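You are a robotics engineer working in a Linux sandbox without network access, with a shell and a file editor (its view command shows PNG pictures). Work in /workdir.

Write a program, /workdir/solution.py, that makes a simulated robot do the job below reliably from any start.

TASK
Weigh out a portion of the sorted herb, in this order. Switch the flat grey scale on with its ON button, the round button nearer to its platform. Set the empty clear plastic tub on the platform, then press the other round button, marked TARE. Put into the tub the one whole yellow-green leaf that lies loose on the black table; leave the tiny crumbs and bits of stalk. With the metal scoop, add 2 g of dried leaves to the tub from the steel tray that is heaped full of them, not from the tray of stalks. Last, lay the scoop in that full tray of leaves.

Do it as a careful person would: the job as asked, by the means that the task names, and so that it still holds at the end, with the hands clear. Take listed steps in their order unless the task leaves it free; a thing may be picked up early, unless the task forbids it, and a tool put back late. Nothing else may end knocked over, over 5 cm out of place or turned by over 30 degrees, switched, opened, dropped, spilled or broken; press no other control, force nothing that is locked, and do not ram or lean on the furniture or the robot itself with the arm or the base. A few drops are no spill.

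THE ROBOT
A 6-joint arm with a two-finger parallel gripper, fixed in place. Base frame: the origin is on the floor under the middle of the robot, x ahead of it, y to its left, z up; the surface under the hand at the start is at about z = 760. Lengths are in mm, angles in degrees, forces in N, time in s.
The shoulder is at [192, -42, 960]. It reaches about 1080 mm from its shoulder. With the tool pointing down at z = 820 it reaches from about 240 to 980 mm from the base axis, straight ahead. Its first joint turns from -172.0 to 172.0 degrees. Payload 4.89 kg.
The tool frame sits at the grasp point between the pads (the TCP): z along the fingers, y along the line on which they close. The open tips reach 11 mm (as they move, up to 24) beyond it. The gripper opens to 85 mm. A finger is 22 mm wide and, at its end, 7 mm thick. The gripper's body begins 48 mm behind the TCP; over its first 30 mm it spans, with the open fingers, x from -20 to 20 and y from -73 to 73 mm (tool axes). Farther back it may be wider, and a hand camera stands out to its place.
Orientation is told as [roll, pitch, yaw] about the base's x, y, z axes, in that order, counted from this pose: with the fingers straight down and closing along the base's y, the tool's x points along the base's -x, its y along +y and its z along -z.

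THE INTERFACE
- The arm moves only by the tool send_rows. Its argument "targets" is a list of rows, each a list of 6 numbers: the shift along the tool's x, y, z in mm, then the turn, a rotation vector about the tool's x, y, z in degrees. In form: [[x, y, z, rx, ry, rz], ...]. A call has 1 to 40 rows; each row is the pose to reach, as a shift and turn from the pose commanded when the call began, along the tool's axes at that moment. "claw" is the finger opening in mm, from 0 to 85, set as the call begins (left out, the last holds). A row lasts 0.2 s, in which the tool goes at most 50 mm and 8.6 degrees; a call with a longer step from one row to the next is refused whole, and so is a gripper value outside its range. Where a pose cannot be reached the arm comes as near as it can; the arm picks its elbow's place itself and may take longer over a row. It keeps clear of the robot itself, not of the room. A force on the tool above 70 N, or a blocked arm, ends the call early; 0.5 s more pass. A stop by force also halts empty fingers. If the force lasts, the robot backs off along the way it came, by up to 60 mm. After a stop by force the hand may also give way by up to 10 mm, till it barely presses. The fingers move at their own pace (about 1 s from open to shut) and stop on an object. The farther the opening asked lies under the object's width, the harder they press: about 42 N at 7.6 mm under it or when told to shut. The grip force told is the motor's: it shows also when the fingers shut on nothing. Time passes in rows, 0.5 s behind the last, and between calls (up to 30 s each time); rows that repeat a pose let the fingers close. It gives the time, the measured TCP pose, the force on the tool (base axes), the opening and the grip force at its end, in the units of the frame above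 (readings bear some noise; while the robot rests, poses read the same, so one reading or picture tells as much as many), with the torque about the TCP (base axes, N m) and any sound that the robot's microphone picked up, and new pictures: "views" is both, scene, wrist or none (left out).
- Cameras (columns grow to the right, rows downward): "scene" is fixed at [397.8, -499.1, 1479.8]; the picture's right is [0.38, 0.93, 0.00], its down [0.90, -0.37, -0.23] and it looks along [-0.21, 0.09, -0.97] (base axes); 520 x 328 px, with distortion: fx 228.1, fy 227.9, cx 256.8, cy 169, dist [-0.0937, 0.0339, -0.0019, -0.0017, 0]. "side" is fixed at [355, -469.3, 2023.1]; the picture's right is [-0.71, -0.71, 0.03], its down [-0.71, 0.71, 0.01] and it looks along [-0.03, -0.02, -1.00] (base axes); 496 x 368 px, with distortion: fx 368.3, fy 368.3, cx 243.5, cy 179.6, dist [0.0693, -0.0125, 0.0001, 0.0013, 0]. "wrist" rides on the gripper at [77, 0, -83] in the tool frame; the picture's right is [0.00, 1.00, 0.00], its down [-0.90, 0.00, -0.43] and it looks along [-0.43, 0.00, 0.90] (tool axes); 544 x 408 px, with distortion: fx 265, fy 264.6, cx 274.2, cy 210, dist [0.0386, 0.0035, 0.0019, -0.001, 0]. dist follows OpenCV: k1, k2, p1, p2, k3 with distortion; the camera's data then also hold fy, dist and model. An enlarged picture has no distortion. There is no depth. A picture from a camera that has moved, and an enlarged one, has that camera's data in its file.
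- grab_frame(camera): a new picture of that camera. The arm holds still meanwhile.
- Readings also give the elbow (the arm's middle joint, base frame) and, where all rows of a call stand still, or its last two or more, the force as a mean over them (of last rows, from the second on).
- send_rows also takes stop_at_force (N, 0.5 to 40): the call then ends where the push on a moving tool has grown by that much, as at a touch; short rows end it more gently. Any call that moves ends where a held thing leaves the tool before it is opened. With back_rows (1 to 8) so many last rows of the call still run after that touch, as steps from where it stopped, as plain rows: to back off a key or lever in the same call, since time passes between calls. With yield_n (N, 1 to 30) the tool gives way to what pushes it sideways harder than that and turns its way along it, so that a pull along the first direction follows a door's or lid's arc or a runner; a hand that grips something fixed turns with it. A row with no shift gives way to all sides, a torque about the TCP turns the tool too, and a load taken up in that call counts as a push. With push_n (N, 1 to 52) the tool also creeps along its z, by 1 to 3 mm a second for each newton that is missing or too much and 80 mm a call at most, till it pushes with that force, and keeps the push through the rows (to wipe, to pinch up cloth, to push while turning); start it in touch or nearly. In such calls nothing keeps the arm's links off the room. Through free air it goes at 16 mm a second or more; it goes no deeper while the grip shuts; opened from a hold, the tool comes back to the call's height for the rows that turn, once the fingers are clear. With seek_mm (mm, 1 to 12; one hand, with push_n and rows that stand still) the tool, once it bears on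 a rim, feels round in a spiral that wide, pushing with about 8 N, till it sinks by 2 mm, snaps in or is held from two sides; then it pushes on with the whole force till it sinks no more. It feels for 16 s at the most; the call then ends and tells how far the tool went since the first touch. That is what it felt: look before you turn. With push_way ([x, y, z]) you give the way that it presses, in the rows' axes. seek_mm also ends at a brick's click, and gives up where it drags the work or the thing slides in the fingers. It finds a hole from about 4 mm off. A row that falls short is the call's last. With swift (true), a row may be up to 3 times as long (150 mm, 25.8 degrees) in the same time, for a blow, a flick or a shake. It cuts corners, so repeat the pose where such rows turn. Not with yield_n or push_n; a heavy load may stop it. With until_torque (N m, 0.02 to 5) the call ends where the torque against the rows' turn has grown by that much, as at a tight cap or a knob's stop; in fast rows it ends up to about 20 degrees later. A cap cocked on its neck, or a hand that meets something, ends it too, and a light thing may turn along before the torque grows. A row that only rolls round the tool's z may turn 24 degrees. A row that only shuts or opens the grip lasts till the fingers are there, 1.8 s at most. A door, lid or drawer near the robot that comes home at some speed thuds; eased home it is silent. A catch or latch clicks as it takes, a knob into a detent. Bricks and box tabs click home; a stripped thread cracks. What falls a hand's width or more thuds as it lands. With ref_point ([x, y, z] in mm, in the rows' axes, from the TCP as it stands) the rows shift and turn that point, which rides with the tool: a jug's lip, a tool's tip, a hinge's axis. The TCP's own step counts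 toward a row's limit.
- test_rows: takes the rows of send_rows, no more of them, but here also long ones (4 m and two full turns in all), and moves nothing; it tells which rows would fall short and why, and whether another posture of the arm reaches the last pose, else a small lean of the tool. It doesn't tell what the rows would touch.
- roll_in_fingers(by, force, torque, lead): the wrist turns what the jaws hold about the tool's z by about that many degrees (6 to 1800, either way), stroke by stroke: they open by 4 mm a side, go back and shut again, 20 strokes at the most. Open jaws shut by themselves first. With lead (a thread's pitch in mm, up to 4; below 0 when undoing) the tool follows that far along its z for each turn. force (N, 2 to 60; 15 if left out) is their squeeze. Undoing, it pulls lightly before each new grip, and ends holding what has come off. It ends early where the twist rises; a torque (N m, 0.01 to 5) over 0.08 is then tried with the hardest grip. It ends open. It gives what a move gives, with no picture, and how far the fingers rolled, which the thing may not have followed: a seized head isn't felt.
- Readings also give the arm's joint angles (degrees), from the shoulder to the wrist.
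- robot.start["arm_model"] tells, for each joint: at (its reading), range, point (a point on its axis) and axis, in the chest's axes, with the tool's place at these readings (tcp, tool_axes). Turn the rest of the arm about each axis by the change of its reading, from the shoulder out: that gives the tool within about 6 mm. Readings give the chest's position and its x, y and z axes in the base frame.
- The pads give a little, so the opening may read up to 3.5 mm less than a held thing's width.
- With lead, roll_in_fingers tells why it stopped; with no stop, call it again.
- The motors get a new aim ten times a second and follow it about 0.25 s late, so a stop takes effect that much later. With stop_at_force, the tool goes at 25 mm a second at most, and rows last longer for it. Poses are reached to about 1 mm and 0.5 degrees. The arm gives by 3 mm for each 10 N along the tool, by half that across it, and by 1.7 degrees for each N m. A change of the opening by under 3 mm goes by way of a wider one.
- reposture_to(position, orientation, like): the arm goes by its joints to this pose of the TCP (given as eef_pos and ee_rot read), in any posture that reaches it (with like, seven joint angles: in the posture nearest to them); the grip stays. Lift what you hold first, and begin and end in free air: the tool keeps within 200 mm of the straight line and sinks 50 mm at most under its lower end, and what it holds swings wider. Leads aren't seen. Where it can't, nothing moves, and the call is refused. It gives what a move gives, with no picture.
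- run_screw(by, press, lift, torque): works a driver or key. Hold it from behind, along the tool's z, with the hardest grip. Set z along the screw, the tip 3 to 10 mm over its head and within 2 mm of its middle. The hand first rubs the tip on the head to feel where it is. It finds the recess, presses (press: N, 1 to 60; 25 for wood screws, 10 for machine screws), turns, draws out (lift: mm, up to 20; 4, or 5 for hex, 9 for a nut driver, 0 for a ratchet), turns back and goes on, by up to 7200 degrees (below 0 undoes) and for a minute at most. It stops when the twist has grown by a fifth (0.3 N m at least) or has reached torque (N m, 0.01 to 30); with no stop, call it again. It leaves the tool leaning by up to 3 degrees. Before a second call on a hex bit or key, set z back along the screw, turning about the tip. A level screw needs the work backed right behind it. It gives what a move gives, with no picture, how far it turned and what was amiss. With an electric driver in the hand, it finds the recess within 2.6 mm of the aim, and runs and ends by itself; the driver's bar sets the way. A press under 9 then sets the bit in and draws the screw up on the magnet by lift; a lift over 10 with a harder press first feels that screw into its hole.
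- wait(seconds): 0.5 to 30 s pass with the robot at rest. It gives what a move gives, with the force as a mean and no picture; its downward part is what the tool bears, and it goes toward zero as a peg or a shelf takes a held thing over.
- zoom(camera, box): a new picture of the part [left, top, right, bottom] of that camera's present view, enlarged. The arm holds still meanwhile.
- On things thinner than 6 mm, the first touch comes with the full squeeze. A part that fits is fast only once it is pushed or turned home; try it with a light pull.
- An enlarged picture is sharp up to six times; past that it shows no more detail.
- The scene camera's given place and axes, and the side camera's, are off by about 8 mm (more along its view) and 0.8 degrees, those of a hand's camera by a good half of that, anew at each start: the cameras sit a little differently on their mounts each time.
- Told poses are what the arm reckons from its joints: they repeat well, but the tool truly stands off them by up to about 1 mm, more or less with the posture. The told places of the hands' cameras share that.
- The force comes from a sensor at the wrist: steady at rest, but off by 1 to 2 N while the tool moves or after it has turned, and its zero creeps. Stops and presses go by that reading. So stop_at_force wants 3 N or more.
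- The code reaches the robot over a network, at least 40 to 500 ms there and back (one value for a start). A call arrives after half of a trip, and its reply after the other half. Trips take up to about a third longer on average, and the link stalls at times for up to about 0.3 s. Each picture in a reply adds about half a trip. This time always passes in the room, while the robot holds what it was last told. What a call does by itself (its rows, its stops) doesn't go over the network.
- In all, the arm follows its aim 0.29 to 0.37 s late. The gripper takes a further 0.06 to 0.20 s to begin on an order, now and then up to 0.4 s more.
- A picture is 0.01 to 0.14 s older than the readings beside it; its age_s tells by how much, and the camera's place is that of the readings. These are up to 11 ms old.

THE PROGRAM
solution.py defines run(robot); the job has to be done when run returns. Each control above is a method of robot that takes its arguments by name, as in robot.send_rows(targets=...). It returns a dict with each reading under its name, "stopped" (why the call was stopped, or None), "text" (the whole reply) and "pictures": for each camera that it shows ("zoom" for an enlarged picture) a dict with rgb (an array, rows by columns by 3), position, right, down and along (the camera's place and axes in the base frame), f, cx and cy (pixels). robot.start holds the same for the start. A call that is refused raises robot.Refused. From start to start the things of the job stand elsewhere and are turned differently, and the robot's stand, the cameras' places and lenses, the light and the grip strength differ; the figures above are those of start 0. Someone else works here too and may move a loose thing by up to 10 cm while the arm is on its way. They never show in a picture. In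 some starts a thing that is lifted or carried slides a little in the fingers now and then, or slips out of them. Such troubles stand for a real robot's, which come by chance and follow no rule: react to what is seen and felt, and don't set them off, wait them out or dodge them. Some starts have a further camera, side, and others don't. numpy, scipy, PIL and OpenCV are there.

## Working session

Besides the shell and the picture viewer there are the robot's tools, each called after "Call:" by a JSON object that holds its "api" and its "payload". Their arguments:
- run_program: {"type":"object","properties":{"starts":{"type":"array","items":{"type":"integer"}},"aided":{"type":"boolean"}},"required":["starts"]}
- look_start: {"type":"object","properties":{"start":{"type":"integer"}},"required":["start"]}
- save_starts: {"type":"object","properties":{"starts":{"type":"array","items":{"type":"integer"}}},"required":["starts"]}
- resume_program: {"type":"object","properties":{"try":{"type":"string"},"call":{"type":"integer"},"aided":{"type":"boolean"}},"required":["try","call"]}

Start 0 reads:
time_s: 0.0
eef_pos: [35.9, -518.1, 1026.2]
ee_rot: [0.0, 0.0, 0.0]
wrist_force: [0.0, 0.0, 0.0]
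moment: [0.0, 0.0, 0.0]
width: 85.2
gripper_force: 0.0
joint angles: [-107.6, 3.6, 0.0, 103.5, 107.1, 90.0, -107.6]
elbow: [59.1, -27.9, 1383.8]
chest position: [-0.0, -0.0, 960.0]
chest axes: [[1.0, 0.0, 0.0], [0.0, 1.0, 0.0], [0.0, 0.0, 1.0]]
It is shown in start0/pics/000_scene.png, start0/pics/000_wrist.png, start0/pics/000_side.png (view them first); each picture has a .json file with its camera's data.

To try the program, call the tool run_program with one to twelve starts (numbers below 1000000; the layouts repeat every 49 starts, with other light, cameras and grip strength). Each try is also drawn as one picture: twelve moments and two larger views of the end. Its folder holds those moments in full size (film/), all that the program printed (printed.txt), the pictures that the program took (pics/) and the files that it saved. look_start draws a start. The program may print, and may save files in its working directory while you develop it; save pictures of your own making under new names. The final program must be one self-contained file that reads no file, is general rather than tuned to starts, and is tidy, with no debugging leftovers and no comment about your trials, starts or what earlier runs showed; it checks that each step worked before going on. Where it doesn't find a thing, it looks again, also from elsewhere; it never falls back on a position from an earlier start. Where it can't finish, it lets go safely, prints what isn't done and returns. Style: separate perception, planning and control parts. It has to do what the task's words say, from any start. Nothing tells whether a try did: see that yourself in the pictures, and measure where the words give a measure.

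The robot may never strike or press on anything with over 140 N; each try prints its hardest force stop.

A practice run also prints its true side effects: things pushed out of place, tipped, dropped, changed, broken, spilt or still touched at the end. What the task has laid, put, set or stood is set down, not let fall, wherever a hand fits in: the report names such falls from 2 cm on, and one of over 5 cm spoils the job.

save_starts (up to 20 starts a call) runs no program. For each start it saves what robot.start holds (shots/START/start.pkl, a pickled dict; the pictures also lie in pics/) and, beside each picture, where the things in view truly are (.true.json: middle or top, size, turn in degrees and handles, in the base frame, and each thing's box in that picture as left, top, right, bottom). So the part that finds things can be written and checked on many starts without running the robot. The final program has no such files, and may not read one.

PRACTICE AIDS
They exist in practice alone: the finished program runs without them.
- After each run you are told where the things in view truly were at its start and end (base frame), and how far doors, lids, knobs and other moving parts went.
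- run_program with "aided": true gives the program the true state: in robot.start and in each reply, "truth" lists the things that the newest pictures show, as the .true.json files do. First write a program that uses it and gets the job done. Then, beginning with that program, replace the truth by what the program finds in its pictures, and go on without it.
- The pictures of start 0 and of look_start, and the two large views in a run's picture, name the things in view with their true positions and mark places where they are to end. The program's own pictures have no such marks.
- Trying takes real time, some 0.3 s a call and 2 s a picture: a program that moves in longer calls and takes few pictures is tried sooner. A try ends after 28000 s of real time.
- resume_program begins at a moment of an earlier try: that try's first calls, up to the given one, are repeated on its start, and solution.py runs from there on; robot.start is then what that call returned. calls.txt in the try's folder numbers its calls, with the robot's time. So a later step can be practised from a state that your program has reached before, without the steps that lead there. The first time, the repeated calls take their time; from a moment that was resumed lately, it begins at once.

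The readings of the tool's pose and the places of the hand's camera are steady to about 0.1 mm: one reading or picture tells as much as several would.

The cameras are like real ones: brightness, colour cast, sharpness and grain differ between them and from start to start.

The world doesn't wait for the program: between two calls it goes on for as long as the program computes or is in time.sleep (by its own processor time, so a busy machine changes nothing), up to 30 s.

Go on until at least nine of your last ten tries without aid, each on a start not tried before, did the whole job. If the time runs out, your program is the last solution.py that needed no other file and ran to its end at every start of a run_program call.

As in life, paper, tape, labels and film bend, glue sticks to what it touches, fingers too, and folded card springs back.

```bash
cd /workdir; ls -laR . | head -50; cat start0/pics/*.json; nproc; free -g; python3 -c "import cv2, numpy, scipy; print(cv2.__version__, numpy.__version__, scipy.__version__)"; pip list 2>/dev/null
```

```text
.:
total 16
drwxr-xr-x  4 agent agent 4096 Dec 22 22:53 .
drwxr-xr-x 22 root  root  4096 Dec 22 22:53 ..
drwxr-xr-x  2 agent agent 4096 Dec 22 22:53 pics
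drwxr-xr-x  3 agent agent 4096 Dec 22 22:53 start0

./pics:
total 8
drwxr-xr-x 2 agent agent 4096 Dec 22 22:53 .
drwxr-xr-x 4 agent agent 4096 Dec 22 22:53 ..

./start0:
total 12
drwxr-xr-x 3 agent agent 4096 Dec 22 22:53 .
drwxr-xr-x 4 agent agent 4096 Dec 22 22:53 ..
drwxr-xr-x 2 agent agent 4096 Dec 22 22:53 pics

./start0/pics:
total 924
drwxr-xr-x 2 agent agent   4096 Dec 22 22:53 .
drwxr-xr-x 3 agent agent   4096 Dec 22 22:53 ..
-rw-r--r-- 1 agent agent    274 Jan  1  1970 000_scene.json
-rw-r--r-- 1 agent agent 284986 Jan  1  1970 000_scene.png
-rw-r--r-- 1 agent agent    278 Jan  1  1970 000_side.json
-rw-r--r-- 1 agent agent 302412 Jan  1  1970 000_side.png
-rw-r--r-- 1 agent agent    270 Jan  1  1970 000_wrist.json
-rw-r--r-- 1 agent agent 335568 Jan  1  1970 000_wrist.png
{"position": [397.8, -499.1, 1479.8], "right": [0.3775, 0.926, 0.0], "down": [0.902, -0.3677, -0.2262], "along": [-0.2094, 0.0854, -0.9741], "f": 228.1, "cx": 256.8, "cy": 169.0, "fy": 227.9, "dist": [-0.0937, 0.0339, -0.0019, -0.0017, 0], "model": "radial", "age_s": 0.103}{"position": [355.0, -469.3, 2023.1], "right": [-0.7068, -0.7068, 0.0288], "down": [-0.707, 0.7072, 0.0066], "along": [-0.0251, -0.0157, -0.9996], "f": 368.3, "cx": 243.5, "cy": 179.6, "fy": 368.3, "dist": [0.0693, -0.0125, 0.0001, 0.0013, 0], "model": "radial", "age_s": 0.083}{"position": [-40.9, -517.4, 1110.0], "right": [-0.002, 1.0, 0.0007], "down": [0.9027, 0.0014, 0.4302], "along": [0.4302, 0.0015, -0.9027], "f": 265.0, "cx": 274.2, "cy": 210.0, "fy": 264.6, "dist": [0.0386, 0.0035, 0.0019, -0.001, 0], "model": "radial", "age_s": 0.105}2
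               total        used        free      shared  buff/cache   available
Mem:               3           0           3           0           0           3
Swap:              0           0           0
4.12.0 2.3.5 1.16.1
```

View /workdir/start0/pics/000_scene.png

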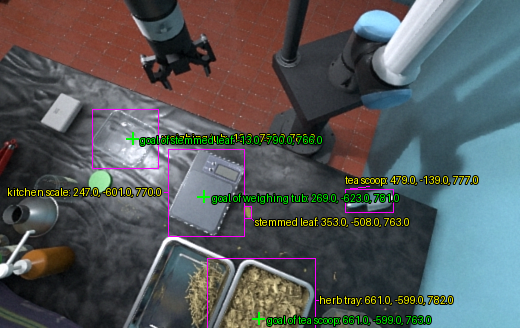

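View /workdir/start0/pics/000_wrist.png

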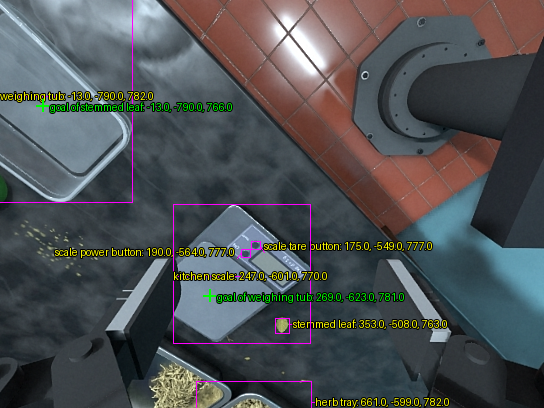

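View /workdir/start0/pics/000_side.png

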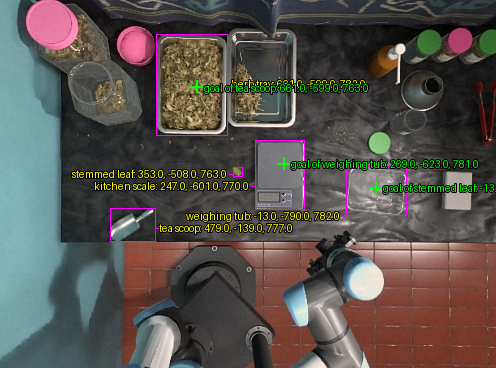

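Call:
{"api": "save_starts", "payload": {"starts": [0,1,2,3,4,5,6,7,8,9,10,11,12,13,14,15,16,17,18,19]}}

```text
shots/0: start.pkl, pics/000_scene.true.json, pics/000_wrist.true.json, pics/000_side.true.json
shots/1: start.pkl, pics/000_scene.true.json, pics/000_wrist.true.json, pics/000_side.true.json
shots/2: start.pkl, pics/000_scene.true.json, pics/000_wrist.true.json, pics/000_side.true.json
shots/3: start.pkl, pics/000_scene.true.json, pics/000_wrist.true.json, pics/000_side.true.json
shots/4: start.pkl, pics/000_scene.true.json, pics/000_wrist.true.json, pics/000_side.true.json
shots/5: start.pkl, pics/000_scene.true.json, pics/000_wrist.true.json, pics/000_side.true.json
shots/6: start.pkl, pics/000_scene.true.json, pics/000_wrist.true.json, pics/000_side.true.json
shots/7: start.pkl, pics/000_scene.true.json, pics/000_wrist.true.json, pics/000_side.true.json
shots/8: start.pkl, pics/000_scene.true.json, pics/000_wrist.true.json, pics/000_side.true.json
shots/9: start.pkl, pics/000_scene.true.json, pics/000_wrist.true.json, pics/000_side.true.json
shots/10: start.pkl, pics/000_scene.true.json, pics/000_wrist.true.json, pics/000_side.true.json
shots/11: start.pkl, pics/000_scene.true.json, pics/000_wrist.true.json, pics/000_side.true.json
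shots/12: start.pkl, pics/000_scene.true.json, pics/000_wrist.true.json, pics/000_side.true.json
shots/13: start.pkl, pics/000_scene.true.json, pics/000_wrist.true.json, pics/000_side.true.json
shots/14: start.pkl, pics/000_scene.true.json, pics/000_wrist.true.json, pics/000_side.true.json
shots/15: start.pkl, pics/000_scene.true.json, pics/000_wrist.true.json, pics/000_side.true.json
shots/16: start.pkl, pics/000_scene.true.json, pics/000_wrist.true.json, pics/000_side.true.json
shots/17: start.pkl, pics/000_scene.true.json, pics/000_wrist.true.json, pics/000_side.true.json
shots/18: start.pkl, pics/000_scene.true.json, pics/000_wrist.true.json, pics/000_side.true.json
shots/19: start.pkl, pics/000_scene.true.json, pics/000_wrist.true.json, pics/000_side.true.json
```

```bash
cd /workdir; ls -R shots/0; for c in scene wrist side; do cat shots/0/pics/000_$c.true.json; echo; echo; done; python3 -c "
import pickle
d=pickle.load(open('shots/0/start.pkl','rb'))
for k,v in d.items():
    if k=='pictures':
        for c,p in v.items():
            print(c,{kk:(vv.shape if kk=='rgb' else vv) for kk,vv in p.items()})
    else: print(k,repr(v))
"
```

```text
shots/0:
pics
start.pkl

shots/0/pics:
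000_scene.json
000_scene.png
000_scene.true.json
000_side.json
000_side.png
000_side.true.json
000_wrist.json
000_wrist.png
000_wrist.true.json
{"time_s": 0.0, "things": [{"name": "scale power button", "centre": [190.0, -564.0, 777.0], "handles": [[190.0, -564.0, 779.0]], "moves": "slides", "axis": [0.0, 0.0, -1.0], "now": -0.0, "shut_open": [0.0, 2.0]}, {"name": "weighing tub", "centre": [-13.0, -790.0, 782.0], "size": [148.0, 188.0, 44.0], "yaw": -51.0, "tilt": 0, "foot_top_z": [760.0, 804.0], "box": [92, 109, 158, 168]}, {"name": "scale platform", "top": [269.0, -623.0, 781.0], "size": [144.0, 150.0], "yaw": -135.0}, {"name": "scale tare button", "centre": [175.0, -549.0, 777.0], "handles": [[175.0, -549.0, 779.0]], "moves": "slides", "axis": [0.0, 0.0, -1.0], "now": -0.0, "shut_open": [0.0, 2.0]}, {"name": "stemmed leaf", "centre": [353.0, -508.0, 763.0], "size": [44.0, 26.0, 6.0], "yaw": -1.0, "tilt": 0, "foot_top_z": [760.0, 766.0], "box": [244, 206, 251, 218]}, {"name": "tea scoop", "centre": [479.0, -139.0, 777.0], "size": [169.0, 59.0, 35.0], "yaw": -102.0, "tilt": 0, "foot_top_z": [760.0, 795.0], "handles": [[467.0, -188.0, 780.0]], "box": [345, 189, 393, 212]}, {"name": "herb tray", "centre": [661.0, -599.0, 782.0], "size": [226.0, 320.0, 45.0], "yaw": -135.0, "tilt": 0, "foot_top_z": [760.0, 805.0], "box": [207, 258, 315, 341]}, {"name": "herb tray", "top": [661.0, -599.0, 763.0], "size": [170.0, 264.0], "yaw": -135.0}, {"name": "kitchen scale", "centre": [247.0, -601.0, 770.0], "size": [164.0, 232.0, 21.0], "yaw": -135.0, "tilt": 0, "foot_top_z": [760.0, 781.0], "box": [168, 149, 244, 236]}]}

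{"time_s": 0.0, "things": [{"name": "scale power button", "centre": [190.0, -564.0, 777.0], "handles": [[190.0, -564.0, 779.0]], "moves": "slides", "axis": [0.0, 0.0, -1.0], "now": -0.0, "shut_open": [0.0, 2.0], "box": [241, 249, 250, 257]}, {"name": "weighing tub", "centre": [-13.0, -790.0, 782.0], "size": [148.0, 188.0, 44.0], "yaw": -51.0, "tilt": 0, "foot_top_z": [760.0, 804.0], "box": [-22, -11, 132, 202]}, {"name": "scale platform", "top": [269.0, -623.0, 781.0], "size": [144.0, 150.0], "yaw": -135.0}, {"name": "scale tare button", "centre": [175.0, -549.0, 777.0], "handles": [[175.0, -549.0, 779.0]], "moves": "slides", "axis": [0.0, 0.0, -1.0], "now": -0.0, "shut_open": [0.0, 2.0], "box": [251, 241, 260, 249]}, {"name": "stemmed leaf", "centre": [353.0, -508.0, 763.0], "size": [44.0, 26.0, 6.0], "yaw": -1.0, "tilt": 0, "foot_top_z": [760.0, 766.0], "box": [275, 318, 289, 333]}, {"name": "tea scoop", "centre": [479.0, -139.0, 777.0], "size": [169.0, 59.0, 35.0], "yaw": -102.0, "tilt": 0, "foot_top_z": [760.0, 795.0], "handles": [[467.0, -188.0, 780.0]]}, {"name": "herb tray", "centre": [661.0, -599.0, 782.0], "size": [226.0, 320.0, 45.0], "yaw": -135.0, "tilt": 0, "foot_top_z": [760.0, 805.0], "box": [196, 381, 311, 424]}, {"name": "herb tray", "top": [661.0, -599.0, 763.0], "size": [170.0, 264.0], "yaw": -135.0}, {"name": "kitchen scale", "centre": [247.0, -601.0, 770.0], "size": [164.0, 232.0, 21.0], "yaw": -135.0, "tilt": 0, "foot_top_z": [760.0, 781.0], "box": [173, 204, 310, 343]}]}

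{"time_s": 0.0, "things": [{"name": "scale power button", "centre": [190.0, -564.0, 777.0], "handles": [[190.0, -564.0, 779.0]], "moves": "slides", "axis": [0.0, 0.0, -1.0], "now": -0.0, "shut_open": [0.0, 2.0]}, {"name": "weighing tub", "centre": [-13.0, -790.0, 782.0], "size": [148.0, 188.0, 44.0], "yaw": -51.0, "tilt": 0, "foot_top_z": [760.0, 804.0], "box": [346, 166, 406, 215]}, {"name": "scale platform", "top": [269.0, -623.0, 781.0], "size": [144.0, 150.0], "yaw": -135.0}, {"name": "scale tare button", "centre": [175.0, -549.0, 777.0], "handles": [[175.0, -549.0, 779.0]], "moves": "slides", "axis": [0.0, 0.0, -1.0], "now": -0.0, "shut_open": [0.0, 2.0]}, {"name": "stemmed leaf", "centre": [353.0, -508.0, 763.0], "size": [44.0, 26.0, 6.0], "yaw": -1.0, "tilt": 0, "foot_top_z": [760.0, 766.0], "box": [233, 167, 242, 176]}, {"name": "tea scoop", "centre": [479.0, -139.0, 777.0], "size": [169.0, 59.0, 35.0], "yaw": -102.0, "tilt": 0, "foot_top_z": [760.0, 795.0], "handles": [[467.0, -188.0, 780.0]], "box": [110, 208, 155, 241]}, {"name": "herb tray", "centre": [661.0, -599.0, 782.0], "size": [226.0, 320.0, 45.0], "yaw": -135.0, "tilt": 0, "foot_top_z": [760.0, 805.0], "box": [156, 34, 227, 135]}, {"name": "herb tray", "top": [661.0, -599.0, 763.0], "size": [170.0, 264.0], "yaw": -135.0}, {"name": "kitchen scale", "centre": [247.0, -601.0, 770.0], "size": [164.0, 232.0, 21.0], "yaw": -135.0, "tilt": 0, "foot_top_z": [760.0, 781.0], "box": [255, 140, 304, 209]}]}

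stopped None
text 'time_s: 0.0\neef_pos: [35.9, -518.1, 1026.2]\nee_rot: [0.0, 0.0, 0.0]\nwrist_force: [0.0, 0.0, 0.0]\nmoment: [0.0, 0.0, 0.0]\nwidth: 85.2\ngripper_force: 0.0\njoint angles: [-107.6, 3.6, 0.0, 103.5, 107.1, 90.0, -107.6]\nelbow: [59.1, -27.9, 1383.8]\nchest position: [-0.0, -0.0, 960.0]\nchest axes: [[1.0, 0.0, 0.0], [0.0, 1.0, 0.0], [0.0, 0.0, 1.0]]'
time_s 0.0
eef_pos [35.9, -518.1, 1026.2]
ee_rot [0.0, 0.0, 0.0]
wrist_force [0.0, 0.0, 0.0]
moment [0.0, 0.0, 0.0]
width 85.2
gripper_force 0.0
joint angles [-107.6, 3.6, 0.0, 103.5, 107.1, 90.0, -107.6]
elbow [59.1, -27.9, 1383.8]
chest position [-0.0, -0.0, 960.0]
chest axes [[1.0, 0.0, 0.0], [0.0, 1.0, 0.0], [0.0, 0.0, 1.0]]
scene {'position': array([ 397.8, -499.1, 1479.8]), 'right': array([0.3775, 0.926 , 0.    ]), 'down': array([ 0.902 , -0.3677, -0.2262]), 'along': array([-0.2094,  0.0854, -0.9741]), 'f': 228.1, 'cx': 256.8, 'cy': 169.0, 'fy': 227.9, 'dist': array([-0.0937,  0.0339, -0.0019, -0.0017,  0.    ]), 'model': 'radial', 'age_s': 0.103, 'rgb': (328, 520, 3)}
wrist {'position': array([ -40.9, -517.4, 1110. ]), 'right': array([-2.e-03,  1.e+00,  7.e-04]), 'down': array([0.9027, 0.0014, 0.4302]), 'along': array([ 0.4302,  0.0015, -0.9027]), 'f': 265.0, 'cx': 274.2, 'cy': 210.0, 'fy': 264.6, 'dist': array([ 0.0386,  0.0035,  0.0019, -0.001 ,  0.    ]), 'model': 'radial', 'age_s': 0.105, 'rgb': (408, 544, 3)}
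side {'position': array([ 355. , -469.3, 2023.1]), 'right': array([-0.7068, -0.7068,  0.0288]), 'down': array([-0.707 ,  0.7072,  0.0066]), 'along': array([-0.0251, -0.0157, -0.9996]), 'f': 368.3, 'cx': 243.5, 'cy': 179.6, 'fy': 368.3, 'dist': array([ 0.0693, -0.0125,  0.0001,  0.0013,  0.    ]), 'model': 'radial', 'age_s': 0.083, 'rgb': (368, 496, 3)}
arm_model {'at': [-107.62, 3.63, 0.0, 103.53, 107.12, 89.99, -107.65], 'range': [[-170.0, 170.0], [-95.0, 112.0], [0.0, 0.0], [2.0, 164.0], [-66.0, 273.0], [-170.0, 170.0], [-175.0, 175.0]], 'point': [[60.0, 0.0, 0.0], [191.5, -41.8, 0.0], [191.5, -41.8, 0.0], [58.5, -27.7, 424.1], [-54.8, -384.7, 308.5], [66.2, -423.2, 308.5], [36.0, -518.4, 208.5]], 'axis': [[0.0, 0.0, 1.0], [0.9531, -0.3027, 0.0], [0.0, 0.0, 0.0], [0.9531, -0.3027, 0.0], [-0.9531, 0.3027, 0.0], [0.3027, 0.9531, 0.0005], [0.0004, 0.0004, -1.0]], 'slides': [False, False, False, False, False, False, False], 'tcp': [36.0, -518.4, 66.4], 'tool_axes': [[-1.0, -0.0005, -0.0004], [-0.0005, 1.0, 0.0004], [0.0004, 0.0004, -1.0]]}
```

Call:
{"api": "save_starts", "payload": {"starts": [20,21,22,23,24,25,26,27,28,29,30,31,32,33,34,35]}}

```text
shots/20: start.pkl, pics/000_scene.true.json, pics/000_wrist.true.json, pics/000_side.true.json
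shots/21: start.pkl, pics/000_scene.true.json, pics/000_wrist.true.json, pics/000_side.true.json
shots/22: start.pkl, pics/000_scene.true.json, pics/000_wrist.true.json, pics/000_side.true.json
shots/23: start.pkl, pics/000_scene.true.json, pics/000_wrist.true.json, pics/000_side.true.json
shots/24: start.pkl, pics/000_scene.true.json, pics/000_wrist.true.json, pics/000_side.true.json
shots/25: start.pkl, pics/000_scene.true.json, pics/000_wrist.true.json, pics/000_side.true.json
shots/26: start.pkl, pics/000_scene.true.json, pics/000_wrist.true.json, pics/000_side.true.json
shots/27: start.pkl, pics/000_scene.true.json, pics/000_wrist.true.json, pics/000_side.true.json
shots/28: start.pkl, pics/000_scene.true.json, pics/000_wrist.true.json, pics/000_side.true.json
shots/29: start.pkl, pics/000_scene.true.json, pics/000_wrist.true.json, pics/000_side.true.json
shots/30: start.pkl, pics/000_scene.true.json, pics/000_wrist.true.json, pics/000_side.true.json
shots/31: start.pkl, pics/000_scene.true.json, pics/000_wrist.true.json, pics/000_side.true.json
shots/32: start.pkl, pics/000_scene.true.json, pics/000_wrist.true.json, pics/000_side.true.json
shots/33: start.pkl, pics/000_scene.true.json, pics/000_wrist.true.json, pics/000_side.true.json
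shots/34: start.pkl, pics/000_scene.true.json, pics/000_wrist.true.json, pics/000_side.true.json
shots/35: start.pkl, pics/000_scene.true.json, pics/000_wrist.true.json, pics/000_side.true.json
```

```bash
cd /workdir; mkdir -p tools view; cat > tools/summ.py <<'E'
import pickle,json,glob,sys
import numpy as np
for s in range(49):
    try: d=pickle.load(open(f'shots/{s}/start.pkl','rb'))
    except: continue
    T={}
    for f in glob.glob(f'shots/{s}/pics/*.true.json'):
        for t in json.load(open(f))['things']:
            k=t['name']+('_top' if 'top' in t else '')
            T[k]=t
    def g(k):
        t=T.get(k)
        if not t: return '-'
        c=t.get('centre',t.get('top'))
        return f"({c[0]:.0f},{c[1]:.0f},{c[2]:.0f} y{t.get('yaw',0):.0f} {'x'.join('%.0f'%v for v in t.get('size',[]))})"
    print(s,'side' if 'side' in d['pictures'] else '    ',d['eef_pos'],d['ee_rot'],'sh',d['arm_model']['point'][1], d['chest position'])
    print('    scale',g('kitchen scale'),'tub',g('weighing tub'),'leaf',g('stemmed leaf'),'scoop',g('tea scoop'),'tray',g('herb tray'))
E
python3 tools/summ.py
```

```text
0 side [35.9, -518.1, 1026.2] [0.0, 0.0, 0.0] sh [191.5, -41.8, 0.0] [-0.0, -0.0, 960.0]
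    scale (247,-601,770 y-135 164x232x21) tub (-13,-790,782 y-51 148x188x44) leaf (353,-508,763 y-1 44x26x6) scoop (479,-139,777 y-102 169x59x35) tray (661,-599,782 y-135 226x320x45)
1 side [372.9, -504.2, 1042.2] [0.0, 0.0, 0.0] sh [190.7, 44.4, 0.0] [-0.0, -0.0, 959.9]
    scale (550,-300,770 y-90 164x232x21) tub (484,-551,782 y96 148x188x44) leaf (605,-164,763 y-108 44x26x6) scoop (438,-159,777 y-4 169x59x35) tray (841,-6,782 y-90 226x320x45)
2 side [340.5, -533.4, 1055.7] [0.1, 0.0, 0.1] sh [193.4, 35.4, 0.0] [0.1, -0.0, 960.0]
    scale (283,-636,770 y-135 164x232x21) tub (93,-698,782 y41 148x188x44) leaf (331,-368,763 y-155 44x26x6) scoop (445,-425,777 y33 169x59x35) tray (697,-634,782 y-135 226x320x45)
3 side [500.9, -331.6, 1072.3] [0.0, 0.0, 0.0] sh [167.3, 86.8, 0.0] [-0.0, -0.1, 959.9]
    scale (283,-566,770 y-135 164x232x21) tub (10,-629,782 y127 148x188x44) leaf (404,-453,763 y-30 44x26x6) scoop (595,-220,777 y-52 169x59x35) tray (697,-564,782 y-135 226x320x45)
4 side [328.1, -542.3, 1041.5] [0.0, 0.0, 0.0] sh [194.2, 32.2, 0.0] [-0.0, -0.0, 960.0]
    scale - tub (503,-633,782 y-84 148x188x44) leaf (598,-19,763 y137 44x26x6) scoop (587,220,777 y122 169x59x35) tray (941,44,782 y-90 226x320x45)
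5 side [542.9, -179.3, 1118.4] [0.0, 0.0, 0.0] sh [140.0, 112.4, 0.0] [0.1, -0.0, 960.0]
    scale (550,-250,770 y-90 164x232x21) tub (392,-594,782 y-11 148x188x44) leaf (491,-1,763 y90 44x26x6) scoop (482,206,777 y-146 169x59x35) tray (841,44,782 y-90 226x320x45)
6 side [509.0, -217.8, 1018.7] [-0.1, 0.0, 0.1] sh [151.3, 103.4, 0.0] [0.2, 0.2, 960.0]
    scale - tub (21,-816,782 y-133 148x188x44) leaf (538,-423,763 y20 44x26x6) scoop (380,-390,777 y73 169x59x35) tray (661,-670,782 y-135 226x320x45)
7 side [394.7, -380.9, 1058.3] [0.1, 0.0, 0.0] sh [184.1, 60.4, 0.0] [-0.0, 0.0, 960.0]
    scale (650,-250,770 y-90 164x232x21) tub (524,-568,782 y-118 148x188x44) leaf (573,-134,763 y-165 44x26x6) scoop (617,23,777 y150 169x59x35) tray (941,44,782 y-90 226x320x45)
8 side [361.1, -516.7, 1056.8] [-0.1, 0.0, 0.0] sh [191.8, 41.0, 0.0] [0.1, -0.0, 959.8]
    scale (600,-300,770 y-90 164x232x21) tub (463,-588,782 y158 148x188x44) leaf (502,-174,763 y22 44x26x6) scoop (590,113,777 y-57 169x59x35) tray (891,-6,782 y-90 226x320x45)
9 side [124.8, -423.0, 1033.5] [-0.1, 0.0, 0.0] sh [196.1, -23.0, 0.0] [0.1, 0.2, 959.8]
    scale (248,-601,770 y-135 164x232x21) tub (15,-675,782 y72 148x188x44) leaf (494,-275,763 y-171 44x26x6) scoop (562,-179,777 y134 169x59x35) tray (661,-599,782 y-135 226x320x45)
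10 side [579.4, -157.0, 1095.4] [0.0, 0.0, 0.0] sh [131.3, 118.2, 0.0] [0.1, 0.2, 960.2]
    scale (650,-300,770 y-90 164x232x21) tub (553,-627,782 y-128 148x188x44) leaf (622,-44,763 y82 44x26x6) scoop (615,216,777 y-99 169x59x35) tray (941,-6,782 y-90 226x320x45)
11 side [511.0, -265.5, 1073.3] [0.0, 0.0, 0.0] sh [158.1, 97.0, 0.0] [0.2, 0.1, 960.0]
    scale - tub (6,-637,782 y-92 148x188x44) leaf (423,-432,763 y-34 44x26x6) scoop (620,-168,777 y164 169x59x35) tray (697,-564,782 y-135 226x320x45)
12 side [522.5, 202.4, 1120.9] [0.0, 0.0, 0.0] sh [40.2, 136.6, 0.0] [0.0, 0.1, 959.9]
    scale - tub (476,-575,782 y-5 148x188x44) leaf (541,-86,763 y-44 44x26x6) scoop (404,55,777 y-164 169x59x35) tray (841,44,782 y-90 226x320x45)
13 side [462.3, -299.8, 1099.9] [0.0, 0.0, 0.0] sh [169.0, 84.6, 0.0] [0.0, -0.1, 959.9]
    scale (600,-300,770 y-90 164x232x21) tub (446,-603,782 y1 148x188x44) leaf (639,84,763 y-129 44x26x6) scoop (509,12,777 y-127 169x59x35) tray (891,-6,782 y-90 226x320x45)
14 side [435.2, -177.6, 1068.4] [0.0, 0.1, 0.0] sh [156.1, 99.0, 0.0] [0.0, 0.1, 959.9]
    scale - tub (42,-646,782 y-52 148x188x44) leaf (444,-261,763 y7 44x26x6) scoop (490,-129,777 y-66 169x59x35) tray (697,-563,782 y-135 226x320x45)
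15 side [466.8, -164.5, 1095.7] [-0.1, 0.1, 0.0] sh [148.1, 106.2, 0.0] [-0.0, 0.0, 960.0]
    scale (600,-250,770 y-90 164x232x21) tub (448,-638,782 y-26 148x188x44) leaf (668,151,763 y-178 44x26x6) scoop (460,246,777 y66 169x59x35) tray (891,44,782 y-90 226x320x45)
16 side [548.1, 70.2, 1096.5] [-0.1, -0.1, 0.1] sh [78.1, 136.8, 0.0] [-0.0, -0.1, 959.9]
    scale (550,-200,770 y-90 164x232x21) tub (443,-550,782 y159 148x188x44) leaf (606,-37,763 y-14 44x26x6) scoop (455,93,777 y130 169x59x35) tray (841,94,782 y-90 226x320x45)
17 side [5.4, -554.7, 1022.8] [0.0, 0.0, 0.0] sh [190.0, -46.2, 0.0] [-0.1, 0.0, 960.1]
    scale (248,-672,770 y-135 164x232x21) tub (-1,-849,782 y35 148x188x44) leaf (387,-470,763 y-19 44x26x6) scoop (411,-336,777 y-38 169x59x35) tray (661,-670,782 y-135 226x320x45)
18 side [-89.0, -771.0, 1057.5] [0.0, 0.0, 0.0] sh [189.0, -48.9, 0.0] [0.1, -0.1, 960.0]
    scale - tub (-18,-659,782 y-97 148x188x44) leaf (481,-338,763 y-60 44x26x6) scoop (593,-163,777 y-148 169x59x35) tray (626,-563,782 y-135 226x320x45)
19 side [271.0, -478.6, 1120.2] [0.0, 0.0, 0.0] sh [196.3, 21.4, 0.0] [0.1, 0.1, 959.8]
    scale - tub (524,-605,782 y-100 148x188x44) leaf (538,-29,763 y157 44x26x6) scoop (568,-108,777 y7 169x59x35) tray (891,44,782 y-90 226x320x45)
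20 side [510.4, 44.3, 1089.6] [0.0, -0.1, -0.1] sh [87.8, 135.2, 0.0] [-0.1, -0.1, 960.0]
    scale - tub (536,-638,782 y-39 148x188x44) leaf (642,-13,763 y-29 44x26x6) scoop (560,201,777 y-44 169x59x35) tray (891,-6,782 y-90 226x320x45)
21 side [-169.0, -757.4, 1082.1] [0.0, 0.0, 0.0] sh [183.4, -61.7, 0.0] [-0.1, 0.1, 960.0]
    scale - tub (28,-733,782 y37 148x188x44) leaf (596,-342,763 y-16 44x26x6) scoop (296,-331,777 y-89 169x59x35) tray (661,-599,782 y-135 226x320x45)
22 side [494.4, -272.6, 1071.3] [0.0, 0.0, 0.0] sh [161.4, 93.7, 0.0] [-0.0, -0.1, 960.0]
    scale (600,-250,770 y-90 164x232x21) tub (482,-581,782 y112 148x188x44) leaf (653,-80,763 y-109 44x26x6) scoop (461,58,777 y-3 169x59x35) tray (891,44,782 y-90 226x320x45)
23 side [245.6, -420.2, 1022.4] [0.0, 0.0, 0.0] sh [197.0, 16.5, 0.0] [0.1, -0.1, 960.1]
    scale - tub (484,-543,782 y-173 148x188x44) leaf (555,-61,763 y-84 44x26x6) scoop (552,155,777 y-47 169x59x35) tray (891,44,782 y-90 226x320x45)
24 side [516.1, 184.9, 1122.2] [0.0, 0.0, 0.0] sh [45.0, 137.2, 0.0] [-0.0, 0.0, 960.1]
    scale - tub (473,-590,782 y159 148x188x44) leaf (452,-25,763 y55 44x26x6) scoop (561,22,777 y107 169x59x35) tray (891,44,782 y-90 226x320x45)
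25 side [582.7, 91.0, 1087.0] [0.0, 0.0, -0.1] sh [71.4, 137.5, 0.0] [-0.0, 0.1, 960.0]
    scale - tub (428,-567,782 y-51 148x188x44) leaf (544,157,763 y-142 44x26x6) scoop (488,-33,777 y-87 169x59x35) tray (841,44,782 y-90 226x320x45)
26 side [451.8, -256.3, 1084.9] [0.0, 0.0, 0.0] sh [165.5, 89.0, 0.0] [0.2, -0.0, 960.0]
    scale - tub (33,-650,782 y175 148x188x44) leaf (348,-469,763 y124 44x26x6) scoop (424,-297,777 y-47 169x59x35) tray (697,-563,782 y-135 226x320x45)
27 side [555.1, -185.0, 1060.2] [0.0, 0.0, 0.0] sh [139.5, 112.8, 0.0] [-0.1, -0.1, 960.2]
    scale (600,-250,770 y-90 164x232x21) tub (467,-607,782 y74 148x188x44) leaf (509,163,763 y-38 44x26x6) scoop (565,-13,777 y-93 169x59x35) tray (891,44,782 y-90 226x320x45)
28 side [45.3, -578.6, 1019.3] [0.0, 0.0, 0.0] sh [193.4, -35.4, 0.0] [0.1, 0.0, 959.8]
    scale (283,-636,770 y-135 164x232x21) tub (20,-730,782 y120 148x188x44) leaf (394,-467,763 y102 44x26x6) scoop (590,-189,777 y-173 169x59x35) tray (697,-634,782 y-135 226x320x45)
29 side [189.4, -548.7, 1069.1] [0.0, 0.0, 0.0] sh [198.0, -1.2, 0.0] [-0.1, -0.1, 960.1]
    scale (247,-530,770 y-135 164x232x21) tub (2,-641,782 y-22 148x188x44) leaf (411,-475,763 y-76 44x26x6) scoop (578,-150,777 y7 169x59x35) tray (661,-528,782 y-135 226x320x45)
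30 side [-136.9, -763.4, 1017.6] [0.0, 0.0, 0.1] sh [185.8, -56.7, 0.0] [0.1, -0.1, 960.0]
    scale - tub (17,-704,782 y124 148x188x44) leaf (355,-411,763 y119 44x26x6) scoop (518,-271,777 y-55 169x59x35) tray (697,-634,782 y-135 226x320x45)
31 side [239.1, -571.8, 1048.8] [0.0, 0.0, 0.0] sh [197.6, 10.8, 0.0] [0.1, -0.0, 960.1]
    scale (283,-636,770 y-135 164x232x21) tub (188,-798,782 y-138 148x188x44) leaf (342,-338,763 y-31 44x26x6) scoop (627,-257,777 y48 169x59x35) tray (697,-634,782 y-135 226x320x45)
32 side [456.5, -450.7, 1067.3] [-0.1, 0.0, 0.1] sh [181.3, 65.8, 0.0] [-0.1, -0.1, 959.9]
    scale (550,-250,770 y-90 164x232x21) tub (395,-510,782 y81 148x188x44) leaf (527,130,763 y129 44x26x6) scoop (415,74,777 y117 169x59x35) tray (841,44,782 y-90 226x320x45)
33 side [-193.1, -751.7, 995.6] [-0.1, 0.0, 0.0] sh [181.4, -65.5, 0.0] [0.1, 0.2, 960.0]
    scale - tub (1,-729,782 y13 148x188x44) leaf (576,-357,763 y-97 44x26x6) scoop (388,-411,777 y-30 169x59x35) tray (661,-599,782 y-135 226x320x45)
34 side [453.2, -345.1, 1120.0] [0.0, 0.0, 0.1] sh [174.6, 76.9, 0.0] [0.3, -0.1, 960.1]
    scale - tub (110,-711,782 y-160 148x188x44) leaf (495,-522,763 y130 44x26x6) scoop (501,-221,777 y-67 169x59x35) tray (732,-599,782 y-135 226x320x45)
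35 side [636.3, -54.5, 1015.4] [0.0, 0.0, 0.0] sh [104.5, 130.6, 0.0] [0.1, -0.1, 960.0]
    scale (650,-300,770 y-90 164x232x21) tub (533,-573,782 y60 148x188x44) leaf (705,-177,763 y18 44x26x6) scoop (666,-28,777 y71 169x59x35) tray (941,-6,782 y-90 226x320x45)
```

```bash
cd /workdir; cat > tools/mont.py <<'E'
import sys,cv2,numpy as np
def mont(files,cols,out,scale=1.0,labels=None):
    ims=[cv2.imread(f) if isinstance(f,str) else f for f in files]
    h=max(i.shape[0] for i in ims); w=max(i.shape[1] for i in ims)
    rows=(len(ims)+cols-1)//cols
    M=np.zeros((rows*h,cols*w,3),np.uint8)
    for k,i in enumerate(ims):
        i=i.copy()
        lab=labels[k] if labels else (files[k][-28:] if isinstance(files[k],str) else str(k))
        cv2.putText(i,lab,(3,14),0,0.45,(0,255,255),1)
        M[(k//cols)*h:(k//cols)*h+i.shape[0],(k%cols)*w:(k%cols)*w+i.shape[1]]=i
    if scale!=1: M=cv2.resize(M,None,fx=scale,fy=scale,interpolation=cv2.INTER_AREA if scale<1 else cv2.INTER_CUBIC)
    cv2.imwrite(out,M)
if __name__=='__main__':
    mont(sys.argv[4:],int(sys.argv[1]),sys.argv[3],float(sys.argv[2]))
E
python3 tools/mont.py 3 1 view/a.png shots/{1,2,3,4,5,6,7,8,9,10,11,12}/pics/000_scene.png
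python3 tools/mont.py 3 1 view/b.png shots/{1,2,3,4,5,6,7,8,9}/pics/000_side.png
python3 tools/mont.py 3 1 view/c.png shots/{1,2,3,4,5,6,7,8,9}/pics/000_wrist.png
python3 -c "
import pickle
for s in range(36):
    d=pickle.load(open(f'shots/{s}/start.pkl','rb'))
    print(s,[(c,p['rgb'].shape[:2],p['f'],p['position'].round().tolist()) for c,p in d['pictures'].items()])
"
```

```text
0 [('scene', (328, 520), 228.1, [398.0, -499.0, 1480.0]), ('wrist', (408, 544), 265.0, [-41.0, -517.0, 1110.0]), ('side', (368, 496), 368.3, [355.0, -469.0, 2023.0])]
1 [('scene', (328, 520), 271.6, [57.0, -648.0, 1322.0]), ('wrist', (408, 544), 265.0, [297.0, -504.0, 1126.0]), ('side', (368, 496), 343.6, [715.0, -168.0, 1819.0])]
2 [('scene', (328, 520), 279.4, [399.0, -648.0, 1320.0]), ('wrist', (408, 544), 265.0, [262.0, -534.0, 1139.0]), ('side', (368, 496), 312.4, [482.0, -685.0, 1840.0])]
3 [('scene', (328, 520), 197.8, [399.0, -644.0, 1321.0]), ('wrist', (408, 544), 265.0, [424.0, -331.0, 1156.0]), ('side', (368, 496), 370.1, [614.0, -720.0, 1890.0])]
4 [('scene', (328, 520), 251.3, [403.0, -647.0, 1321.0]), ('wrist', (408, 544), 265.0, [251.0, -542.0, 1125.0]), ('side', (368, 496), 310.6, [400.0, -377.0, 1932.0])]
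5 [('scene', (328, 520), 192.8, [225.0, -646.0, 1321.0]), ('wrist', (408, 544), 265.0, [467.0, -180.0, 1202.0]), ('side', (368, 496), 359.1, [575.0, 186.0, 1936.0])]
6 [('scene', (328, 520), 217.2, [222.0, -650.0, 1480.0]), ('wrist', (408, 544), 265.0, [431.0, -217.0, 1102.0]), ('side', (368, 496), 328.8, [322.0, -739.0, 1867.0])]
7 [('scene', (328, 520), 278.3, [56.0, -496.0, 1323.0]), ('wrist', (408, 544), 265.0, [318.0, -381.0, 1142.0]), ('side', (368, 496), 352.9, [746.0, 57.0, 1820.0])]
8 [('scene', (328, 520), 237.4, [54.0, -644.0, 1323.0]), ('wrist', (408, 544), 265.0, [284.0, -517.0, 1141.0]), ('side', (368, 496), 375.4, [994.0, -400.0, 1862.0])]
9 [('scene', (328, 520), 241.4, [51.0, -647.0, 1480.0]), ('wrist', (408, 544), 265.0, [47.0, -423.0, 1117.0]), ('side', (368, 496), 368.7, [564.0, -390.0, 1944.0])]
10 [('scene', (328, 520), 217.2, [223.0, -646.0, 1481.0]), ('wrist', (408, 544), 265.0, [502.0, -156.0, 1179.0]), ('side', (368, 496), 393.6, [1044.0, -144.0, 1954.0])]
11 [('scene', (328, 520), 203.0, [52.0, -646.0, 1481.0]), ('wrist', (408, 544), 265.0, [434.0, -265.0, 1157.0]), ('side', (368, 496), 401.2, [549.0, -749.0, 1931.0])]
12 [('scene', (328, 520), 214.3, [224.0, -495.0, 1482.0]), ('wrist', (408, 544), 265.0, [445.0, 202.0, 1204.0]), ('side', (368, 496), 302.2, [628.0, -297.0, 1951.0])]
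13 [('scene', (328, 520), 219.5, [225.0, -645.0, 1322.0]), ('wrist', (408, 544), 265.0, [386.0, -299.0, 1184.0]), ('side', (368, 496), 449.2, [915.0, -220.0, 2243.0])]
14 [('scene', (328, 520), 209.6, [52.0, -645.0, 1481.0]), ('wrist', (408, 544), 265.0, [358.0, -177.0, 1152.0]), ('side', (368, 496), 304.4, [748.0, -550.0, 1897.0])]
15 [('scene', (328, 520), 192.8, [58.0, -649.0, 1323.0]), ('wrist', (408, 544), 265.0, [390.0, -165.0, 1179.0]), ('side', (368, 496), 353.9, [802.0, -337.0, 2026.0])]
16 [('scene', (328, 520), 252.8, [52.0, -644.0, 1482.0]), ('wrist', (408, 544), 265.0, [472.0, 70.0, 1180.0]), ('side', (368, 496), 358.8, [920.0, -130.0, 1880.0])]
17 [('scene', (328, 520), 218.7, [398.0, -651.0, 1480.0]), ('wrist', (408, 544), 265.0, [-71.0, -555.0, 1106.0]), ('side', (368, 496), 337.6, [215.0, -595.0, 1952.0])]
18 [('scene', (328, 520), 192.8, [217.0, -649.0, 1480.0]), ('wrist', (408, 544), 265.0, [-166.0, -770.0, 1141.0]), ('side', (368, 496), 316.7, [655.0, -597.0, 1914.0])]
19 [('scene', (328, 520), 298.1, [58.0, -500.0, 1323.0]), ('wrist', (408, 544), 265.0, [195.0, -478.0, 1204.0]), ('side', (368, 496), 310.3, [617.0, -86.0, 1852.0])]
20 [('scene', (328, 520), 290.0, [225.0, -498.0, 1481.0]), ('wrist', (408, 544), 265.0, [433.0, 44.0, 1173.0]), ('side', (368, 496), 350.4, [650.0, -137.0, 2006.0])]
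21 [('scene', (328, 520), 192.8, [50.0, -504.0, 1480.0]), ('wrist', (408, 544), 265.0, [-245.0, -758.0, 1166.0]), ('side', (368, 496), 303.0, [624.0, -392.0, 1811.0])]
22 [('scene', (328, 520), 276.2, [57.0, -498.0, 1323.0]), ('wrist', (408, 544), 265.0, [418.0, -273.0, 1155.0]), ('side', (368, 496), 371.6, [801.0, -324.0, 1942.0])]
23 [('scene', (328, 520), 198.1, [398.0, -496.0, 1480.0]), ('wrist', (408, 544), 265.0, [168.0, -420.0, 1106.0]), ('side', (368, 496), 297.1, [593.0, -18.0, 1913.0])]
24 [('scene', (328, 520), 261.3, [56.0, -645.0, 1483.0]), ('wrist', (408, 544), 265.0, [440.0, 186.0, 1206.0]), ('side', (368, 496), 328.2, [906.0, -266.0, 1873.0])]
25 [('scene', (328, 520), 192.8, [405.0, -498.0, 1481.0]), ('wrist', (408, 544), 265.0, [506.0, 91.0, 1170.0]), ('side', (368, 496), 297.3, [547.0, -355.0, 1925.0])]
26 [('scene', (328, 520), 192.8, [221.0, -498.0, 1480.0]), ('wrist', (408, 544), 265.0, [376.0, -256.0, 1169.0]), ('side', (368, 496), 466.2, [396.0, -706.0, 1881.0])]
27 [('scene', (328, 520), 243.6, [227.0, -649.0, 1322.0]), ('wrist', (408, 544), 265.0, [478.0, -185.0, 1144.0]), ('side', (368, 496), 300.3, [893.0, -180.0, 1961.0])]
28 [('scene', (328, 520), 192.8, [399.0, -502.0, 1480.0]), ('wrist', (408, 544), 265.0, [-32.0, -578.0, 1103.0]), ('side', (368, 496), 321.7, [496.0, -649.0, 1991.0])]
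29 [('scene', (328, 520), 192.8, [396.0, -647.0, 1481.0]), ('wrist', (408, 544), 265.0, [113.0, -548.0, 1153.0]), ('side', (368, 496), 341.7, [398.0, -591.0, 1938.0])]
30 [('scene', (328, 520), 283.6, [52.0, -652.0, 1480.0]), ('wrist', (408, 544), 265.0, [-214.0, -765.0, 1101.0]), ('side', (368, 496), 312.1, [395.0, -509.0, 1956.0])]
31 [('scene', (328, 520), 192.8, [400.0, -650.0, 1320.0]), ('wrist', (408, 544), 265.0, [162.0, -572.0, 1132.0]), ('side', (368, 496), 326.2, [466.0, -638.0, 1860.0])]
32 [('scene', (328, 520), 233.5, [54.0, -643.0, 1323.0]), ('wrist', (408, 544), 265.0, [380.0, -450.0, 1151.0]), ('side', (368, 496), 302.3, [795.0, -98.0, 1890.0])]
33 [('scene', (328, 520), 198.3, [397.0, -649.0, 1480.0]), ('wrist', (408, 544), 265.0, [-270.0, -751.0, 1079.0]), ('side', (368, 496), 330.5, [24.0, -871.0, 1822.0])]
34 [('scene', (328, 520), 216.0, [53.0, -498.0, 1480.0]), ('wrist', (408, 544), 265.0, [376.0, -346.0, 1204.0]), ('side', (368, 496), 345.5, [740.0, -682.0, 1886.0])]
35 [('scene', (328, 520), 212.6, [404.0, -497.0, 1321.0]), ('wrist', (408, 544), 265.0, [559.0, -54.0, 1099.0]), ('side', (368, 496), 331.4, [704.0, -494.0, 1810.0])]
```

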